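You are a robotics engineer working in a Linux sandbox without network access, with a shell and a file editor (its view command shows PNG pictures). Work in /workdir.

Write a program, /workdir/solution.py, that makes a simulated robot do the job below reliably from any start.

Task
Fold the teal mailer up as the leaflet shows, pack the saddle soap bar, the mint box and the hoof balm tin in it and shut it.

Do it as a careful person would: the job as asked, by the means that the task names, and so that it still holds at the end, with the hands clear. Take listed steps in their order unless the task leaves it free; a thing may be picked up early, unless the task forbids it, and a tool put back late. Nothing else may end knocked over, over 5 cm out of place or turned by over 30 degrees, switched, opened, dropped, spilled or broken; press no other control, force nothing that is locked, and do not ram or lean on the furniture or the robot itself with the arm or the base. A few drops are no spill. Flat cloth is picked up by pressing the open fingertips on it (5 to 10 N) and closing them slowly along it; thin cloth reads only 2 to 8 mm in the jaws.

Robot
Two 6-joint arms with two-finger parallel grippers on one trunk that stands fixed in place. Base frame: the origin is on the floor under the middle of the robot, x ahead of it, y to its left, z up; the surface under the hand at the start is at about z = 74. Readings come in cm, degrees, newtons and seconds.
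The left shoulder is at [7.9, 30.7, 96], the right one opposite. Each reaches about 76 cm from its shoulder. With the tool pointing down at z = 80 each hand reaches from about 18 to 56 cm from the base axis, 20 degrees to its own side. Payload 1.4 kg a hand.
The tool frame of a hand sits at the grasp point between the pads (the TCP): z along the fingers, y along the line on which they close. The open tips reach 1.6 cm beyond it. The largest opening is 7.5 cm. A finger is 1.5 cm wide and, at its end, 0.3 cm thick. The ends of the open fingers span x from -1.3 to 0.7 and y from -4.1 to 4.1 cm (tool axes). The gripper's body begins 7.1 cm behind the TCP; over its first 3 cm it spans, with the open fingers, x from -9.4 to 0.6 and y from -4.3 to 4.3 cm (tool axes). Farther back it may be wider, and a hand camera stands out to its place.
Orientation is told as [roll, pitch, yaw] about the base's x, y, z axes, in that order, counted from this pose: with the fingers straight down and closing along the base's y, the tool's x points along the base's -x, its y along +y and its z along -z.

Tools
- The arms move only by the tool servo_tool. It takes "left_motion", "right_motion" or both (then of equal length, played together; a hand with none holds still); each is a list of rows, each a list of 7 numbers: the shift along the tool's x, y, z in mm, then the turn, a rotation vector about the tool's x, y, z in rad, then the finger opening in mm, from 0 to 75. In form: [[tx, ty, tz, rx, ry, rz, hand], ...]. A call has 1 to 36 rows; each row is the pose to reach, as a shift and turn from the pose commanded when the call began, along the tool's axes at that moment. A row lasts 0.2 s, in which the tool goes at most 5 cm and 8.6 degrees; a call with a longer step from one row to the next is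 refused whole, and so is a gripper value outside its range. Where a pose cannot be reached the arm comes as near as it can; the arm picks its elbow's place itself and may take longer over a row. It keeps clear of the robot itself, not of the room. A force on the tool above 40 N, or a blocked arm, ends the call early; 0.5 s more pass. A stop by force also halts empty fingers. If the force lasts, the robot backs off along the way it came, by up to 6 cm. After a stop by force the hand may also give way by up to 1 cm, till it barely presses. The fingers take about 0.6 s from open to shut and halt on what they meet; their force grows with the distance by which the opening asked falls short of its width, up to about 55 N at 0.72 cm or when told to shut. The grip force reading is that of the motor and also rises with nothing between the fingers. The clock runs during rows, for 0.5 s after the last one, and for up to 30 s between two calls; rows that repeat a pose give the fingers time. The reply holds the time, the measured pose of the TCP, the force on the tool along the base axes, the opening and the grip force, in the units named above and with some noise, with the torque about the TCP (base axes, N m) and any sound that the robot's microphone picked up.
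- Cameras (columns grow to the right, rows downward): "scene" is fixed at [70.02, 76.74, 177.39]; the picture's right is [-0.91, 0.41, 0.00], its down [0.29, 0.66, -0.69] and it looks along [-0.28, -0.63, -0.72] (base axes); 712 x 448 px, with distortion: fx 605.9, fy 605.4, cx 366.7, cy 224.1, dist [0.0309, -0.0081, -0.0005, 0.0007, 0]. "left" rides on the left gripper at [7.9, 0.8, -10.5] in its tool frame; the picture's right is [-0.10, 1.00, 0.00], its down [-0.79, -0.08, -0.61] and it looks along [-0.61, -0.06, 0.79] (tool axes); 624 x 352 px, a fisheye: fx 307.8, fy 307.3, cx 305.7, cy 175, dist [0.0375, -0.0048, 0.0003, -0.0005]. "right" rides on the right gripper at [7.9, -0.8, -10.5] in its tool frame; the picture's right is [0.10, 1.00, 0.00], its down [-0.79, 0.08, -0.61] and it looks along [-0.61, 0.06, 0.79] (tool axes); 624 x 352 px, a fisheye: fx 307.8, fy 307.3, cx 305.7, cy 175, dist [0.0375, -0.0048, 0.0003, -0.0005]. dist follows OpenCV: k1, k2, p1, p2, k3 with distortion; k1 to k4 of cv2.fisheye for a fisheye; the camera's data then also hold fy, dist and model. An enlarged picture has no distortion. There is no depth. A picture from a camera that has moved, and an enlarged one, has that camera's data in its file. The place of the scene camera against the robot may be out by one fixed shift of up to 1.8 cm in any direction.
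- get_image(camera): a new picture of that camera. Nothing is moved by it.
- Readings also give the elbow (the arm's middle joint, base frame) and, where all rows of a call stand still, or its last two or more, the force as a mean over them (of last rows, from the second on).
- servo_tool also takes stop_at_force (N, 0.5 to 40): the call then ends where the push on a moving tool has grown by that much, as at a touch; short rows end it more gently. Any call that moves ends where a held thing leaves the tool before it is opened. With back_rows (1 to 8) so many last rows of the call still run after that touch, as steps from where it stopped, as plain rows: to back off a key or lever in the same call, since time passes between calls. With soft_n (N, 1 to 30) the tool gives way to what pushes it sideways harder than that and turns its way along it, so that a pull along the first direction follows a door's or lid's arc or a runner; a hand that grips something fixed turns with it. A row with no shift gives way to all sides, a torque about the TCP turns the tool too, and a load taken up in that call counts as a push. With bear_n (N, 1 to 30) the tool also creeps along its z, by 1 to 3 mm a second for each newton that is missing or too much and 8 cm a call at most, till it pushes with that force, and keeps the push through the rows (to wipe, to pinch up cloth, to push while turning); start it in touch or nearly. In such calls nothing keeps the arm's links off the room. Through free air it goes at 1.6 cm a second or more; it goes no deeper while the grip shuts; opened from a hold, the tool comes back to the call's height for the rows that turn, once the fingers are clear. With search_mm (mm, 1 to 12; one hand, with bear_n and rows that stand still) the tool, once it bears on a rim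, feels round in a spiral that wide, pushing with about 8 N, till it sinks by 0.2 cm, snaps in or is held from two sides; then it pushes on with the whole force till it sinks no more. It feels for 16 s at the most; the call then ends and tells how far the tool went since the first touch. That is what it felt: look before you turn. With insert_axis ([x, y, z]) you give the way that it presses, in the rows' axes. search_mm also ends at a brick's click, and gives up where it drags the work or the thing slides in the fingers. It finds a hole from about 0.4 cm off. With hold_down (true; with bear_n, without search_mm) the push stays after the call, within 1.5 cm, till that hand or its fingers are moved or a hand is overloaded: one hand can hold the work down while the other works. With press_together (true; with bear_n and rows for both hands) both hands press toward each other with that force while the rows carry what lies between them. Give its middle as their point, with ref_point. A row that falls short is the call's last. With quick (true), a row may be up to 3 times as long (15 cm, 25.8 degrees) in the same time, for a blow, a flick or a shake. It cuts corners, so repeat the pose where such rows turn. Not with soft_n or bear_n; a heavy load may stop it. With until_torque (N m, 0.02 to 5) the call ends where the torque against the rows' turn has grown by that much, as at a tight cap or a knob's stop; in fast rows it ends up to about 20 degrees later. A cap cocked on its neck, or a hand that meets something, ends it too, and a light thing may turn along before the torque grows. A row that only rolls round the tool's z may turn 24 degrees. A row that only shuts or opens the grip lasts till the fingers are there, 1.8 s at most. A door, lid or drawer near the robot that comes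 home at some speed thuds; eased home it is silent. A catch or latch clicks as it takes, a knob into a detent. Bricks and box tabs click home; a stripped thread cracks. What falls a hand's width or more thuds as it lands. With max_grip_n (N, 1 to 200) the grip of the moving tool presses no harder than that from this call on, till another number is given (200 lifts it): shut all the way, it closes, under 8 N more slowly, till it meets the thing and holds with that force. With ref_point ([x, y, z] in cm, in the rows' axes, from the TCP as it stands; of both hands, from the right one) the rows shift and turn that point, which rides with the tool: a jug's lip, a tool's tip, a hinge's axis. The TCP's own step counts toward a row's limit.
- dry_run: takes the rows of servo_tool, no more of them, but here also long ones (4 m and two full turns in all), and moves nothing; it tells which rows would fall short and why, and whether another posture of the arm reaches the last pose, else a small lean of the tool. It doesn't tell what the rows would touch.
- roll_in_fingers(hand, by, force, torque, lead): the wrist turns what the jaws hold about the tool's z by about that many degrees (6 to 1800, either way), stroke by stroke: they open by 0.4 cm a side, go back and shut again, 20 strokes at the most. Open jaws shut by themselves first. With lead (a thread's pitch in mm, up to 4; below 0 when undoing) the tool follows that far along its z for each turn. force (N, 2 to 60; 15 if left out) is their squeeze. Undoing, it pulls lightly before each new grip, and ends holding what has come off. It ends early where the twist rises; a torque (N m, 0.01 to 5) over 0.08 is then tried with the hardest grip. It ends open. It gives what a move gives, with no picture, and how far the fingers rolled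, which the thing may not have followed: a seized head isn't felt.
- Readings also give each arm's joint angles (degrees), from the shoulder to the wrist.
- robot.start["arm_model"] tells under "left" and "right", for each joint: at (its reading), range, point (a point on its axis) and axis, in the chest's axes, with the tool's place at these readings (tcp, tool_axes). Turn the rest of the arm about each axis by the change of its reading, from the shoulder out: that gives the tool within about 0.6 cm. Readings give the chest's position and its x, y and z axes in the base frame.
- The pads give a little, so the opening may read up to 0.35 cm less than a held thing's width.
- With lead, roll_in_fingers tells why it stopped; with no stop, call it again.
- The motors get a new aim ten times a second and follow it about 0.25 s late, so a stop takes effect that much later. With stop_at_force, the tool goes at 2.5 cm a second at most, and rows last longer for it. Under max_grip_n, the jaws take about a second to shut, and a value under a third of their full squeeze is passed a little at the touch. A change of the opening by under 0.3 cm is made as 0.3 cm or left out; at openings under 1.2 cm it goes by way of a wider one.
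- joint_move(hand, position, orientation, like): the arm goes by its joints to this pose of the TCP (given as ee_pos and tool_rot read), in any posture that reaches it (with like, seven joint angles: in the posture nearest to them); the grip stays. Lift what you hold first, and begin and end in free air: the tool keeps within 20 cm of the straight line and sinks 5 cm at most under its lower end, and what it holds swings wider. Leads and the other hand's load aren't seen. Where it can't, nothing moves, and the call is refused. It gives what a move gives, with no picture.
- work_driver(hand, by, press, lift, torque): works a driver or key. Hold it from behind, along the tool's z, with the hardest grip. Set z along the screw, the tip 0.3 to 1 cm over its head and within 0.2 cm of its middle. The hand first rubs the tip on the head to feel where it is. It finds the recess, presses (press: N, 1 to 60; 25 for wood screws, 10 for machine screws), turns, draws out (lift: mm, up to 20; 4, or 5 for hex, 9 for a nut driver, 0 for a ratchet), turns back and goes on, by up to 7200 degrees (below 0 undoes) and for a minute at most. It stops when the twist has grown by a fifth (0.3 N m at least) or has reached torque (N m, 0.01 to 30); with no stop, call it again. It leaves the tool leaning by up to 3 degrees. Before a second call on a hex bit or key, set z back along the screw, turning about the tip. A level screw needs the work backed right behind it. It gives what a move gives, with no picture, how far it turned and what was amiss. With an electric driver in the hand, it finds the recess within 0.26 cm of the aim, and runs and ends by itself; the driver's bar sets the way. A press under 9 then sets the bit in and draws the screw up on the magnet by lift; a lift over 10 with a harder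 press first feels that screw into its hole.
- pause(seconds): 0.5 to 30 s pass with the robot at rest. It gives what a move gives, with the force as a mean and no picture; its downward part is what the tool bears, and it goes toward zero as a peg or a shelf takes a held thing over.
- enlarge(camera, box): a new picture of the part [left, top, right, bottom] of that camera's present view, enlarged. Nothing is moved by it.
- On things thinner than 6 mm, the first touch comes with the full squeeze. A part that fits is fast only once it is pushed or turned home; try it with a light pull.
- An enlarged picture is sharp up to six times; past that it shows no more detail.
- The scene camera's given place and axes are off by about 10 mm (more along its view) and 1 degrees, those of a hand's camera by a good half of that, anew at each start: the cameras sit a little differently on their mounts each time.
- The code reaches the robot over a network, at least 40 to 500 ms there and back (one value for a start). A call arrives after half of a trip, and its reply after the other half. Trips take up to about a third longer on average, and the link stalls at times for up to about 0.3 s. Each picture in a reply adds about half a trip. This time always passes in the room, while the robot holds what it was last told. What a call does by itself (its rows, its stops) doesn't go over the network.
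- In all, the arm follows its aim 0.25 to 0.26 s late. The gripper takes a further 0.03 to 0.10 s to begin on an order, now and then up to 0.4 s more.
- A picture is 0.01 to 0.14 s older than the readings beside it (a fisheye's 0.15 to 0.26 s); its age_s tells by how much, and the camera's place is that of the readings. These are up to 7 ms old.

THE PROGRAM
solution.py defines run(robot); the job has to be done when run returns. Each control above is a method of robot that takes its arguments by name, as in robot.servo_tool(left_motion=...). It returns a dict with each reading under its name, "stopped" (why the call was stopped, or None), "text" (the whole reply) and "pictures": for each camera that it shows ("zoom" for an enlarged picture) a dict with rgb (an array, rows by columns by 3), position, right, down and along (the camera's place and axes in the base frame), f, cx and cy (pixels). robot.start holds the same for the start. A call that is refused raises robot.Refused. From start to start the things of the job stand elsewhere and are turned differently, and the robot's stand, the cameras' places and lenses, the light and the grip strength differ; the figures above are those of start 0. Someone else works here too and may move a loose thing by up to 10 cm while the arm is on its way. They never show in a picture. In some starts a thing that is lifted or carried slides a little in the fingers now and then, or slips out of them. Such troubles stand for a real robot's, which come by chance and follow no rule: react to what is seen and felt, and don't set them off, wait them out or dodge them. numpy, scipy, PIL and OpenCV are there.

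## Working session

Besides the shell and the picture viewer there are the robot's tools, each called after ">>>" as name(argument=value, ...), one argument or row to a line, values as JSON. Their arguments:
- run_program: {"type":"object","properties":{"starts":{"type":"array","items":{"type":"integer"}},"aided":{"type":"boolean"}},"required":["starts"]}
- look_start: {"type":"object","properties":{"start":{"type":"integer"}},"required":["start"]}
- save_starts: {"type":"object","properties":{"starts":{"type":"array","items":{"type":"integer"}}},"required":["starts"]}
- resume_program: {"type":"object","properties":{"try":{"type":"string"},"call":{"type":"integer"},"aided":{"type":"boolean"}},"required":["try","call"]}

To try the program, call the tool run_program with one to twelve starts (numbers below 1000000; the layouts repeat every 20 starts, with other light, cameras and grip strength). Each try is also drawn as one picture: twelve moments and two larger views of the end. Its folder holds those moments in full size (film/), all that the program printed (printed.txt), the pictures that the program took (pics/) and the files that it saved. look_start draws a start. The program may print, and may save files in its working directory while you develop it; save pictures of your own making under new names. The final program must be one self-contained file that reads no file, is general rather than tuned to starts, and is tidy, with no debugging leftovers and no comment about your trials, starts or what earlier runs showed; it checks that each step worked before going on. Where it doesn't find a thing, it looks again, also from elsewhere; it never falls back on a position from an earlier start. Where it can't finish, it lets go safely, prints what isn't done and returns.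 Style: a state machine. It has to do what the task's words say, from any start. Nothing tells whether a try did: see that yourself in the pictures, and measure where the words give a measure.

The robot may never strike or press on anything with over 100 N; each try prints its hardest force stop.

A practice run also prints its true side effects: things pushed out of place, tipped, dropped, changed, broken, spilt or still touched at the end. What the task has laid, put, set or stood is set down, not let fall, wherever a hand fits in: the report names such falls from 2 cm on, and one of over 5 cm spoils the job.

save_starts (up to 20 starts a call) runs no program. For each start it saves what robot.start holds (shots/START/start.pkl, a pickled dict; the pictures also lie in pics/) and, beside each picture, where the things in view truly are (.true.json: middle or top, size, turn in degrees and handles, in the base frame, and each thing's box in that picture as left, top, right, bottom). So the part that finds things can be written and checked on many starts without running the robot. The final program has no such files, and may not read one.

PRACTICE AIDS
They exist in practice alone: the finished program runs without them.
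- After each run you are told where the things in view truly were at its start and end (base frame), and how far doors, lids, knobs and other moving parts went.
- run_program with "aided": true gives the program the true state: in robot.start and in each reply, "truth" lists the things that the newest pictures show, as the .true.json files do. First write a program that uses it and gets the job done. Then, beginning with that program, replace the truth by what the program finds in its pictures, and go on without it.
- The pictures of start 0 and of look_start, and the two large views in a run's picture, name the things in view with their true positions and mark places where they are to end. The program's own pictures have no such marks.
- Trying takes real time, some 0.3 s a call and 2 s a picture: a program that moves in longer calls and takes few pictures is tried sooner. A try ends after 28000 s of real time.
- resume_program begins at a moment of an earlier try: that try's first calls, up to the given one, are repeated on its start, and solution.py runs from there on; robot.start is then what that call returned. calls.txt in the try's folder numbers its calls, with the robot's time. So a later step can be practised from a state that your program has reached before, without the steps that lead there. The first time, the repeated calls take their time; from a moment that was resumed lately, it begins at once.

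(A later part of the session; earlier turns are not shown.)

```bash
cd /workdir && wc -l src/*.py && cat src/f_job.py
```

```text
   178 src/a_base.py
   504 src/b_model.py
   161 src/c_rig.py
   524 src/d_moves.py
   207 src/e_items.py
   564 src/f_job.py
  2138 total


# ---------------------------------------------------------------- the job

LOOK = Pose(vec(14, -4, 17), tool(55, (-28, 18)), 7.5)
ASIDE = Pose(vec(25, -4, 16), tool(35, (-20, 10)), 7.5)
SURVEY = [Pose(vec(*tip), tool(yaw, lean), 7.5) for tip, yaw, lean in (
    ((22, -9, 22), 0, (0, 0)), ((30, -4, 21), -65, (8, 8)), ((24, 3, 20), -10, (0, 14)),
    ((17, -5, 21), 70, (-8, 0)), ((15, -6, 15), 30, (-25, 0)))]
CLOSE_VIEWS = [Pose(vec(*tip), tool(yaw, lean), 7.5) for tip, yaw, lean in (
    ((16, 0, 7), 20, (10, 0)), ((8, -9, 8), 0, (0, 28)), ((3, -2, 8), -45, (0, 5)), ((6, 5, 10), 0, (0, 22)),
    ((5, 0, 8), 0, (-30, 0)), ((6, -5, 9), 45, (-18, 18)), ((8, 0, 8), 80, (-40, 0)), ((10, 3, 10), 60, (0, 0)))]

# Outlines on one side of the mailer: what has to lie on the table, and what the card and the hands take up
# in front of the leaflet.
FOOTING = [(10, -6), (10, 6), (2, -9.5)]
FLAT_OUTLINE = [(0, 28), (7, 27.6), (14, 19.5), (19, 14)]
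LEAD_OUTLINE = [(25, 21), (32, 18), (35, 13)]
WORK_OUTLINE = [(0, 20), (12, 21), (25, 21), (35, 17), (41, 3)]

# Boxes (middle X, Y, half width, half depth) that the card sweeps, or in which the fingers pass low over the table.
BLANK_ZONES = [(0, 0, 22.6, 5.4), (0, 4.8, 13.7, 16.3), (0, 24, 7.8, 3.2)]
SHOVEL_ZONE = (18, 14.5, 5.5, 7.5)
WORK_ZONES = [(0, 0.5, 31, 6.5), (0, 15, 14.5, 28.5)]

SHUT = {'lid': 90, 'tuck': 90, 'left wing': 90, 'right wing': 90}
EAR_IN = 91
TRIES, MORE_TRIES = 4, {'shift': 12, 'look': 12, 'wing': 7, 'back_upright': 8}
LEAST_AGREEMENT = 0.55


def outline(mailer, points, sides=(-1, 1)):
    return mailer.world([(side * x, y, 0) for side in sides for x, y in points])


class Plan:
    """The place for the first creases, which need the most room, the place for all the rest,
    and the hand that leads the first creases."""

    def __init__(self, ground):
        self.ground = ground
        grid = [SQUARE.but({'x': x, 'y': y, 'yaw': yaw})
                for x in np.arange(29.5, 42) for y in np.arange(-8, 9, 2) for yaw in (-95, -90, -85)]
        self.first, self.lead = min(((mailer, hand) for hand in ('right', 'left') for mailer in grid), key=self.flat_cost)
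        self.work = min(grid, key=lambda mailer: self.cost(mailer, outline(mailer, WORK_OUTLINE), 1.2))

    def cost(self, mailer, reach, x_spread):
        lack = (np.maximum(-on_map(self.ground.room, reach), 0).max()
                + np.maximum(0.5 - on_map(self.ground.table, outline(mailer, FOOTING)), 0).max())
        return (4 * lack + ((mailer['x'] - SQUARE['x']) / x_spread) ** 2
                + (mailer['y'] / 5) ** 2 + ((mailer['yaw'] + 90) / 4) ** 2)

    def flat_cost(self, choice):
        mailer, hand = choice
        reach = np.vstack([outline(mailer, FLAT_OUTLINE), outline(mailer, LEAD_OUTLINE, [SIDE[hand]])])
        return self.cost(mailer, reach, 6)

    def clearance(self, points, blank):
        """How far points lie from where the card and the fingers have yet to pass; blank is the mailer while flat."""
        zones = [(self.work, zone) for zone in WORK_ZONES]
        if blank:
            zones.append((self.first, vec(SIDE[self.lead], 1, 1, 1) * SHOVEL_ZONE))
            zones += [(blank.toward(self.first, part), zone) for part in (0.25, 0.5, 0.75, 1) for zone in BLANK_ZONES]
        beyond = np.array([np.abs(mailer.local(points)[..., :2] - zone[:2]) - zone[2:] for mailer, zone in zones])
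        return (np.linalg.norm(np.maximum(beyond, 0), axis=-1) + np.minimum(beyond.max(-1), 0)).min(0)

    def parking_place(self, item, spot, others, blank, farthest):
        """The nearest place for this thing that is out of the way, handy and clear of the others."""
        hand, points = hand_for(spot.centre), MAP_POINTS.reshape(-1, 3)
        reach = np.linalg.norm((points - arm_base(SIDE[hand]))[:, :2], axis=1)
        handy = (reach > 28) & (reach < farthest) & (SIDE[hand] * points[:, 1] < -10) & (points[:, 0] > 26)
        points, reach = points[handy], reach[handy]
        covered = footprint(item, points, bearing(hand, points))
        clear, inside = self.clearance(covered, blank).min(-1), on_map(self.ground.table, covered).min(-1)
        lacks = [(2 - clear) / 2, 5 * (1.2 - clear), (4 - inside) / 4, 5 * (0.5 - inside), 32 - reach, 30 - points[:, 0]]
        for other, (centre, heading, _) in others.items():
            apart = beside_item(other, vec(*centre[:2], heading)[None], covered.reshape(1, -1, 3)[..., :2])
            apart = apart.reshape(len(points), -1).min(-1)
            lacks += [(4 - apart) / 2, 10 * (2.2 - apart)]
        cost = 10 * np.maximum(lacks, 0).sum(0) + np.linalg.norm(points - spot.centre, axis=1) + np.abs(reach - 40) / 2
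        return points[cost.argmin()]


class Job(Moves):
    """A state machine: after each step it looks, and the next state follows from what it then finds undone."""

    def __init__(self, robot):
        super().__init__(Rig(robot), None)
        self.carrier = Carrier(self.rig)
        self.sessions, self.calibrated, self.lost = [], False, False
        self.ground = self.plan = self.lead = self.tin_hand = None
        self.spots, self.packed, self.locked = {}, set(), set()
        self.tries = Counter()

    def run(self):
        while state := self.next_state():
            self.tries[state] += 1
            if self.tries[state] > MORE_TRIES.get(state[0], TRIES):
                print('Not done:', ' '.join(state).replace('_', ' '), 'and what follows it.')
                return
            self.attempt(state)

    def attempt(self, state):
        try:
            getattr(self, state[0])(*state[1:])
        except (Setback, self.rig.robot.Refused) as setback:
            print(' '.join(state), '-', setback)
            self.recover()

    def next_state(self):
        mailer = self.mailer
        if mailer is None:
            return ('survey',)
        if self.lost:
            return ('look',)
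        ears = {hand: min(mailer[f'{hand} front ear'], mailer[f'{hand} back ear']) for hand in HANDS}
        begun, flat = max(ears.values()) > 40, self.flat()
        if len(self.packed) == len(ITEMS) and self.opening() < 60:
            return None if self.opening() < 4 else ('press',) if self.opening() < 31 else ('close',)
        for item in ITEMS:
            if not self.locked and self.tries['park', item.name] < TRIES and self.in_the_way(item):
                return 'park', item.name
        if not mailer.near(self.plan.first if flat else self.plan.work, 2.2, 4.5):
            return ('shift',)
        if not self.calibrated:
            return ('calibrate',)
        if flat:
            return ('crease',)
        for wall in ('back', 'front'):
            if not begun and mailer[wall] < 80 - 4 * self.tries[wall + '_wall',]:
                return (wall + '_wall',)
        if begun and not self.rolled(self.lead) and mailer['back'] < 84 - 2 * self.tries['back_upright',]:
            return ('back_upright',)
        for hand in (OTHER[self.lead], self.lead):
            if ears[hand] < EAR_IN - 2 * self.tries['ears', hand] and self.open_side(hand):
                return 'ears', hand
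        for hand in (self.lead, OTHER[self.lead]):
            if not self.rolled(hand):
                return 'side', hand
            if hand not in self.locked and self.tries['lock', hand] < 3:
                return 'lock', hand
        for item in ITEMS:
            if item.name not in self.packed:
                return 'pack', item.name
        if mailer['tuck'] < 71 - 3 * self.tries['tuck',] and min(mailer[f'{hand} wing'] for hand in HANDS) < 40:
            return ('tuck',)
        for hand in HANDS:
            if mailer[f'{hand} wing'] < 87 - self.tries['wing', hand] / 3:
                return 'wing', hand
        for hand in HANDS:
            if mailer[f'{hand} wing'] > 95 + 1.5 * self.tries['square_wing', hand]:
                return 'square_wing', hand
        return ('close',)

    def rolled(self, hand):
        return self.mailer[f'{hand} outer'] > 80 and self.curl(hand) > 150

    def open_side(self, hand):
        return self.mailer[f'{hand} outer'] < 70 and self.curl(hand) < HALF_ROLLED

    def flat(self):
        """The mailer, as long as its front and back creases are not broken."""
        if min(self.mailer['back'] - 22, self.mailer['front'] - 7) < 0:
            return self.mailer

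    def in_the_way(self, item):
        spot = self.spots.get(item)
        return not spot or self.plan.clearance(footprint(item, spot.centre, spot.heading), self.flat()).min() < 0.5

    def at_work_place(self):
        return self.mailer.near(self.plan.work, 5, 20)

    # ------------------------------------------------------------ looking

    def others(self, item):
        return {other: spot for other, spot in self.spots.items() if other != item}

    def around(self, item=None):
        return Surroundings(self.rig.hands, self.mailer, self.others(item), self.ground)

    def both(self, pose, mailer=None, **options):
        goals = {hand: self.placed(hand, pose, mailer or self.stand()) for hand in HANDS}
        self.rig.move({hand: self.around().route(hand, goal) if self.ground else self.rig.hands[hand].sweep(goal)
                       for hand, goal in goals.items()}, speed=3.5, turn=7, **options)

    def stand(self):
        """The frame for looking and waiting: the mailer's, as far as that is safe for the hands."""
        return SQUARE.but({'x': np.clip(self.mailer['x'], 34, 41), 'y': np.clip(self.mailer['y'], -8, 8)})

    def look(self, expected=None):
        """Finds the mailer anew, starting from the creases' expected angles; if need be, from elsewhere too."""
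        self.mailer, self.lost, views = self.mailer.but(expected or {}), True, []
        self.locked.update(hand for hand in HANDS if self.rig.clicked and self.rolled(hand))
        self.rig.clicked = False
        loose_side = any(self.curl(hand) > HALF_ROLLED for hand in set(HANDS) - self.locked)
        for poses in ([SURVEY[0]] * loose_side + [LOOK], [SURVEY[2 * loose_side]], [SURVEY[3]]):
            for pose in poses:
                self.both(pose, rest=5)
                views += [self.rig.view(hand) for hand in HANDS]
            mailer, agreement = self.measure(views, self.mailer)
            if agreement < LEAST_AGREEMENT:
                mailer, agreement = self.measure(views, search_near(views, self.mailer))
            if agreement >= LEAST_AGREEMENT:
                self.mailer, self.lost = mailer, False
                return
        raise Setback('the mailer is not to be made out')

    def measure(self, views, expected):
        fixed = [name for hand in self.locked for name in side_creases(hand)]
        return estimate(views, expected, [name for name in CREASES if name not in fixed])

    def check_in_place(self, hand):
        """Makes sure, with this hand's camera, that the mailer still stands where it was last seen."""
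        mailer, agreement = self.measure([self.rig.view(hand)], self.mailer)
        if agreement < LEAST_AGREEMENT - 0.2 or not mailer.near(self.mailer, 1.8, 8):
            raise Setback('the mailer has moved')

    def in_box(self, points):
        return np.all(np.abs(self.mailer.local(points)[..., :2]) < (8, 4.6), -1)

    def find(self, item, views, boxed=False):
        if boxed:
            return find_item(item, views, self.in_box, CARD)
        return find_item(item, views, lambda points: on_map(self.ground.table, points) > 0)

    def fit_arms(self, blank, views):
        """Adds these views of the flat blank to the arms' calibration; gives the blank's true place."""
        sessions = self.sessions + [(blank, [view for view in views if fit_camera(view, blank) > 50])]
        for _ in range(2):
            if min(sum(view.hand == hand for view in sessions[-1][1]) for hand in HANDS) < 2:
                raise Setback('too few pictures show the blank')
            blanks, misfits = calibrate(self.rig.hands, sessions)
            good = iter(misfits < 3)
            sessions = [(blank, [view for view in views if next(good)]) for blank, (_, views) in zip(blanks, sessions)]
            if misfits.max() < 3:
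                break
        self.sessions = sessions
        self.rig.wait()
        for view in views:
            arm = self.rig.hands[view.hand]
            view.eye, view.axes = arm.camera(view.q + arm.deviation(view.q, view.lead))
        for arm in self.rig.hands.values():
            arm.recalibrated(self.rig.reply)
        return blanks[-1]

    def survey(self):
        views = []
        for pose in SURVEY:
            self.both(pose, SQUARE, rest=5)
            views += [self.rig.view(hand) for hand in HANDS]
        blank = search_blank(views)
        if blank is None:
            raise Setback('no flat mailer is in sight')
        self.mailer = self.fit_arms(blank, views)
        self.ground = Ground(views, self.mailer)
        self.plan = Plan(self.ground)
        self.lead = self.plan.lead
        self.spots = {item: spot for item in ITEMS if (spot := self.find(item, views))}

    def calibrate(self):
        views, stand = [], self.stand().but({'x': max(self.mailer['x'], 36)})
        self.both(ASIDE)
        for hand, arm in self.rig.hands.items():
            for pose in [self.placed(hand, pose, stand) for pose in CLOSE_VIEWS] + [self.placed(hand, LOOK, self.stand())]:
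                if arm.ease(pose) > 0:
                    self.rig.move({hand: [pose]}, speed=3, turn=6, rest=5)
                    views.append(self.rig.view(hand))
            self.go(hand, ASIDE, speed=3.5)
        self.mailer = self.fit_arms(self.mailer, views)
        self.calibrated = True
        self.look()

    def recover(self):
        """Lets go and backs out the way that the fingers came; the mailer has then to be found anew."""
        self.lost = self.mailer is not None
        for _ in range(3):
            try:
                return self.back_out()
            except (Setback, self.rig.robot.Refused) as setback:
                print('backing out -', setback)

    def back_out(self):
        rig, paths = self.rig, {}
        if rig.adrift:
            rig.regain()
        if rig.laden:
            self.carrier.put_aside(rig.laden)
        for hand, arm in rig.hands.items():
            held = rig.at(hand).gap
            free = Pose(arm.pose.tip, arm.pose.R, min(held + 2, 7.5) if held > 0.1 else 0)
            away = [free._replace(tip=free.tip - back * free.R[:, 2] + rise * EZ) for back, rise in ((8, 1), (5, 1), (0, 5))]
            low = free.tip[2] < TABLE + 18
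            paths[hand] = [free._replace(gap=arm.pose.gap), free, free, max(away, key=lambda pose: min(arm.ease(pose), 0)) if low else free]
        rig.move(paths, speed=1.5)

    # ------------------------------------------------------------ folding

    def shift(self, goal=None):
        mailer, goal = self.mailer, goal or (self.plan.first if self.flat() else self.plan.work)
        if mailer['front'] > 60:
            free = [hand for hand in (self.lead, OTHER[self.lead]) if mailer[f'{hand} outer'] < 25 or self.rolled(hand)]
            hand = max(free or HANDS, key=lambda hand: min(12, self.rig.hands[hand].ease(
                *(self.placed(hand, self.astride_front(4, away), place) for place in (mailer, goal) for away in (0, 9)))))
            self.rig.move({OTHER[hand]: [self.placed(OTHER[hand], ASIDE, self.stand())]})
            self.drag_by_wall(hand, goal)
        else:
            self.drag(goal, [(12.5, 0), (19, 0)] + ([(11, 8), (10.5, 17)] if mailer['back'] < 12 else []))
        self.look()

    def crease(self):
        """Breaks the front and the back crease, from under the lid."""
        lead, other = self.lead, OTHER[self.lead]
        cramped = np.clip((34.5 - self.mailer['x']) / 5, 0, 1)
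        self.go(lead, Pose(vec(20, 10, 12), tool(10, (-15, 12)), 3.5))
        self.hold(other, 7, 15.5, 21, 3 + 12 * sind(self.mailer['back']), (-33, 8), 0.2)
        if self.mailer[f'{lead} wing'] < 8:
            self.scoop_wing(lead)
        self.slide_under_lid(lead)
        if self.where(lead)[0] > 7.8:
            raise Setback('the finger did not get under the lid')
        self.let_go(other, 3)
        self.hold(other, 2, -7.4, 22, 2.5, (-30 + 12 * cramped, -12 * cramped))
        self.tip_base(lead)
        self.let_go(other, 4)
        self.hold(other, 6.5, 0.3, 23, 3, (-35, 10 - 5 * cramped))
        self.raise_back_wall(lead)
        self.let_go(other, 8)
        self.go(lead, Pose(vec(21, 8, 12), tool(20, (-45, 10)), 7.5))
        self.look({'front': 18, 'back': 42, f'{lead} wing': 14})

    def back_wall(self):
        lead, other = self.lead, OTHER[self.lead]
        self.go(lead, Pose(vec(23, 5, 14), tool(50, (-48, 5)), 7.5))
        self.hold(other, 5.5, -1.5, 22, 4, (-38, 12))
        self.bend_back_wall(lead, 11 + 4 * self.tries['back_wall',])
        self.let_go(other, 8)
        self.look({'back': 87, 'lid': -38, 'left back ear': -34, 'right back ear': -34})

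    def front_wall(self):
        lead, other = self.lead, OTHER[self.lead]
        self.go(lead, Pose(vec(17, -10, 10), tool(85, (-38, 8))))
        self.hold(other, 5.5, 1.8, 22, 5)
        self.bend_front_wall(lead, 8 + 4 * self.tries['front_wall',])
        self.let_go(other, 10)
        self.look({'front': 87, 'left front ear': -14, 'right front ear': -14})

    def ears(self, hand):
        other, due = OTHER[hand], [wall for wall in ('front', 'back') if self.mailer[f'{hand} {wall} ear'] < EAR_IN]
        self.go(hand, Pose(vec(22, -2, 11), tool(10, (-48, 0))))
        self.clasp(other)
        self.mailer = self.mailer.but({'front': 90})
        for wall in due:
            self.fold_ear(hand, wall)
        self.go(hand, Pose(vec(22, 0, 12), tool(30, (-40, 0))))
        self.unclasp(other)
        self.look({'front': 84, 'back': min(self.mailer['back'], 72), **{f'{hand} {wall} ear': 96 for wall in due}})

    def back_upright(self):
        """On a wall that leans out, an ear folds poorly and stands too high for the side wall to roll over it."""
        hand = max(self.lead, OTHER[self.lead], key=lambda hand: min(self.mailer[f'{hand} back ear'], 60))
        self.go(hand, Pose(vec(22, 4, 11), tool(10, (-48, 10))))
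        self.clasp(OTHER[hand])
        self.right_back_wall(hand)
        self.go(hand, Pose(vec(22, 4, 12), tool(30, (-40, 0))))
        self.unclasp(OTHER[hand])
        self.look({'back': 86})

    def side(self, hand):
        other = OTHER[hand]
        self.go(hand, Pose(vec(22, -1, 11), tool(10, (-48, 10))))
        self.clasp(other)
        self.roll_side(hand)
        if self.curl(hand) > HALF_ROLLED:
            self.palm_side(hand)
            self.unclasp(hand, 7.5)
            self.unclasp(other)
        else:
            self.unclasp(other)
            self.go(other, Pose(vec(22, -3, 14), tool(0, (-25, 15)), 5))
            self.lock_side(hand)
            self.unclasp(hand, 7.5)
        self.tries['lock', hand] = 0
        self.look({'front': 88, 'back': 88, **{f'{hand} {part}': 90 for part in ('outer', 'top', 'inner', 'front ear', 'back ear')}})

    def lock(self, hand):
        self.go(OTHER[hand], ASIDE)
        if self.tries['lock', hand] > 1:
            self.seat_tab(hand)
        if not self.rig.clicked:
            self.press_ridge(hand)
        self.look()

    def tuck(self):
        """One hand holds the lid upright while the other folds the tuck flap and the wing on its side."""
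        holder = min(HANDS, key=lambda hand: (self.mailer[f'{hand} wing'] > 40, SIDE[hand] * (self.mailer['y'] + 1.5) < 0))
        other = OTHER[holder]
        self.go(holder, Pose(vec(24, 3, 15), tool(45, (-45, 0)), 7.5))
        self.clasp(other, force=12, height=3, opening=4)
        self.clasp_lid(holder)
        self.unclasp(other)
        self.go(other, Pose(vec(12, 1, 24), tool(80, (-45, 12)), 4.5))
        self.fold_tuck(other, 117 + 7 * self.tries['tuck',])
        self.go(other, Pose(vec(16, 1, 21), tool(50, (-55, 10))))
        if self.mailer[f'{other} wing'] < 84:
            self.go(other, Pose(vec(20, 7, 16), tool(10, (-65, 10))))
            self.fold_wing(other, 156, 0.7)
        self.stand_lid(holder)
        self.unclasp(holder)
        self.look({'lid': -4, 'tuck': 74, f'{other} wing': 92})

    def wing(self, hand):
        other = OTHER[hand]
        self.go(hand, Pose(vec(24, 7, 15), tool(30, (-60, 10))))
        self.clasp(other, force=14, height=3, opening=4)
        lean, unbent = -self.mailer['lid'], self.mailer[f'{hand} wing'] < 40
        self.fold_wing(hand, 170, np.interp(lean, (6, 18), (2.45, 1.65)), 0.35 + 5.2 * sind(max(lean - 6, 0)) * unbent)
        self.unclasp(other)
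        self.look({f'{hand} wing': 88})

    def square_wing(self, hand):
        self.go(OTHER[hand], ASIDE)
        self.ease_wing(hand)
        self.look({f'{hand} wing': 89})

    def over_lid(self):
        """Brings the nearer hand over the lid and the other one aside."""
        hand = 'right' if self.mailer['y'] < 1.5 else 'left'
        self.go(OTHER[hand], ASIDE)
        self.go(hand, Pose(vec(14, 0, 23), tool(70, (-40, 10)), 6))
        return hand

    def close(self):
        hand = self.over_lid()
        self.take_lid(hand)
        self.lower_lid(hand)
        self.press_lid(hand, 12)
        self.look(SHUT)

    def press(self):
        hand = self.over_lid()
        self.go(hand, self.pressing_lid(self.opening() + 25, 0))
        self.go(hand, self.pressing_lid(self.opening(), 2), speed=0.8)
        self.press_lid(hand, 12 + 3 * self.tries['press',])
        self.look(SHUT)

    # ------------------------------------------------------------ packing

    def locate(self, item, hand=None):
        """Looks for a thing with this hand's camera, and then from one place after another till it is seen well."""
        self.spots.pop(item, None)
        spot, views = hand and self.find(item, [self.rig.view(hand)]), []
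        for pose in SURVEY[:4]:
            if spot and spot.fit > 0.6:
                break
            self.both(pose, SQUARE, rest=5)
            views += [self.rig.view(hand) for hand in HANDS]
            spot = self.find(item, views) or spot
        if not spot:
            raise Setback(f'the {item.name} is not in sight')
        self.spots[item] = spot
        return spot

    def look_closely(self, item, grasp, tolerance):
        """Whether the hand's camera finds the thing where the grasp expects it (None: nowhere); and the grasp set right."""
        found = self.find(item, [self.rig.view(grasp.hand)])
        if not found:
            return None, grasp
        shift, self.spots[item] = found.centre - self.spots[item].centre, found
        turn = wrap(found.heading - grasp.heading, 180) if item.length > item.width else 0
        return bool(np.linalg.norm(shift) < tolerance and abs(turn) < 12), grasp._replace(heading=grasp.heading + turn)

    def pick(self, item, leans=LEANS):
        """Finds the thing and takes it once a close look agrees. If no grip fits, the mailer's lid is first
        drawn from over it, or else it is slid within reach."""
        misses = 0
        self.both(ASIDE)
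        for _ in range(7):
            spot, around = self.spots.get(item) or self.locate(item), self.around(item)
            grasp, (x, y, _) = around.grasp(item, spot, leans), self.mailer.local(spot.centre)
            if grasp is None and self.mailer['front'] > 60 and self.at_work_place() and abs(x) < 19 and 3 < y < 28:
                self.shift(self.mailer.but({'y': self.mailer['y'] + np.copysign(np.clip(22 - abs(x), 8, 16), x)}))
                self.both(ASIDE)
                continue
            if grasp is None:
                self.locate(item, self.carrier.fetch(item, spot, around.slide(item, spot, leans), around,
                                                     lambda hand: self.find(item, [self.rig.view(hand)])))
                continue
            self.carrier.hover(grasp, spot, around)
            agreed, grasp = self.look_closely(item, grasp, 2.0)
            if agreed is None and misses < 2:
                misses += 1
                self.locate(item)
            elif agreed is not False:       # from low down the sheen may hide its colour; the grip will tell
                self.carrier.reach_round(grasp, self.spots[item])
                agreed, grasp = self.look_closely(item, grasp, 1.2)
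                if agreed is not False:
                    spot = self.spots.pop(item)
                    self.carrier.take(item, grasp, spot)
                    return grasp, spot
                self.carrier.back_off(grasp.hand)
        raise Setback(f'the {item.name} could not be taken')

    def park(self, name):
        item = next(item for item in ITEMS if item.name == name)
        if item not in self.spots:
            self.locate(item)
        if self.in_the_way(item):
            self.set_aside(item, *self.pick(item))

    def set_aside(self, item, grasp, spot):
        goal = self.plan.parking_place(item, spot, self.others(item), self.flat(), 49 + min(grasp.lean, 15) / 3)
        grasp = grasp._replace(heading=bearing(grasp.hand, goal))
        self.carrier.carry(item, grasp, goal, self.around())
        self.carrier.set_down(item, grasp, goal)
        self.locate(item, grasp.hand)
        self.both(ASIDE)

    def pack(self, name):
        """The boxes go in side by side against the back wall, and the tin beside them, on the side that it comes from."""
        item = next(item for item in ITEMS if item.name == name)
        tin = item.length == item.width
        if not self.tin_hand:
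            self.tin_hand = hand_for((self.spots.get(ITEMS[-1]) or self.locate(ITEMS[-1])).centre)
        side = SIDE[self.tin_hand]
        if self.tries['pack', name] > 1 and self.check_packed(item, self.tin_hand):
            return
        if tin:
            self.make_room(self.tin_hand)
        grasp, spot = self.pick(item, LEANS[:2] if tin else LEANS)
        if not self.at_work_place():
            return self.set_aside(item, grasp, spot)
        hand, mailer = grasp.hand, self.mailer
        grasp = grasp._replace(heading=mailer['yaw'] + 90 + 90 * side * tin)
        slot, beside = mailer.world(side * item.slot * EX), mailer.world(vec(19 * SIDE[hand], -1, 0))
        self.carrier.carry(item, grasp, beside, self.around())
        self.check_in_place(OTHER[hand])
        self.rig.move({hand: [over(place, grasp, HEIGHT + 1.8, 0) for place in (beside, slot)]}, rest=4)
        self.carrier.set_down(item, grasp, slot, CARD, mailer.R @ (-0.8 * side * EX if tin else 1.1 * EY))
        self.check_packed(item, hand)

    def check_packed(self, item, hand):
        """Looks into the box from above, and then at the mailer."""
        self.go(OTHER[hand], ASIDE)
        self.go(hand, Pose(vec(2, -1.5, 15), tool(0, (0, 8)), 7.5), rest=4)
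        view = self.rig.view(hand)
        self.look()
        if self.find(item, [view], True):
            self.packed.add(item.name)
        return item.name in self.packed

    def make_room(self, hand):
        """Opens the fingers between the side wall and the boxes, which slides these together and away from it."""
        def pose(z, inner, outer):
            return Pose(vec((inner + outer) / 2, 1.1, z), tool(0, (0, 15)), outer - inner)

        self.go(OTHER[hand], ASIDE)
        self.go(hand, pose(10, 4.9, 6.1))
        self.go(hand, pose(1, 4.9, 6.1), speed=1.5, rest=1)
        self.go(hand, pose(1, 2.2, 7), speed=0.3, rest=2)
        self.go(hand, pose(1, 3, 6.6), pose(11, 3, 6.6), speed=1.5)


def run(robot):
    Job(robot).run()
```

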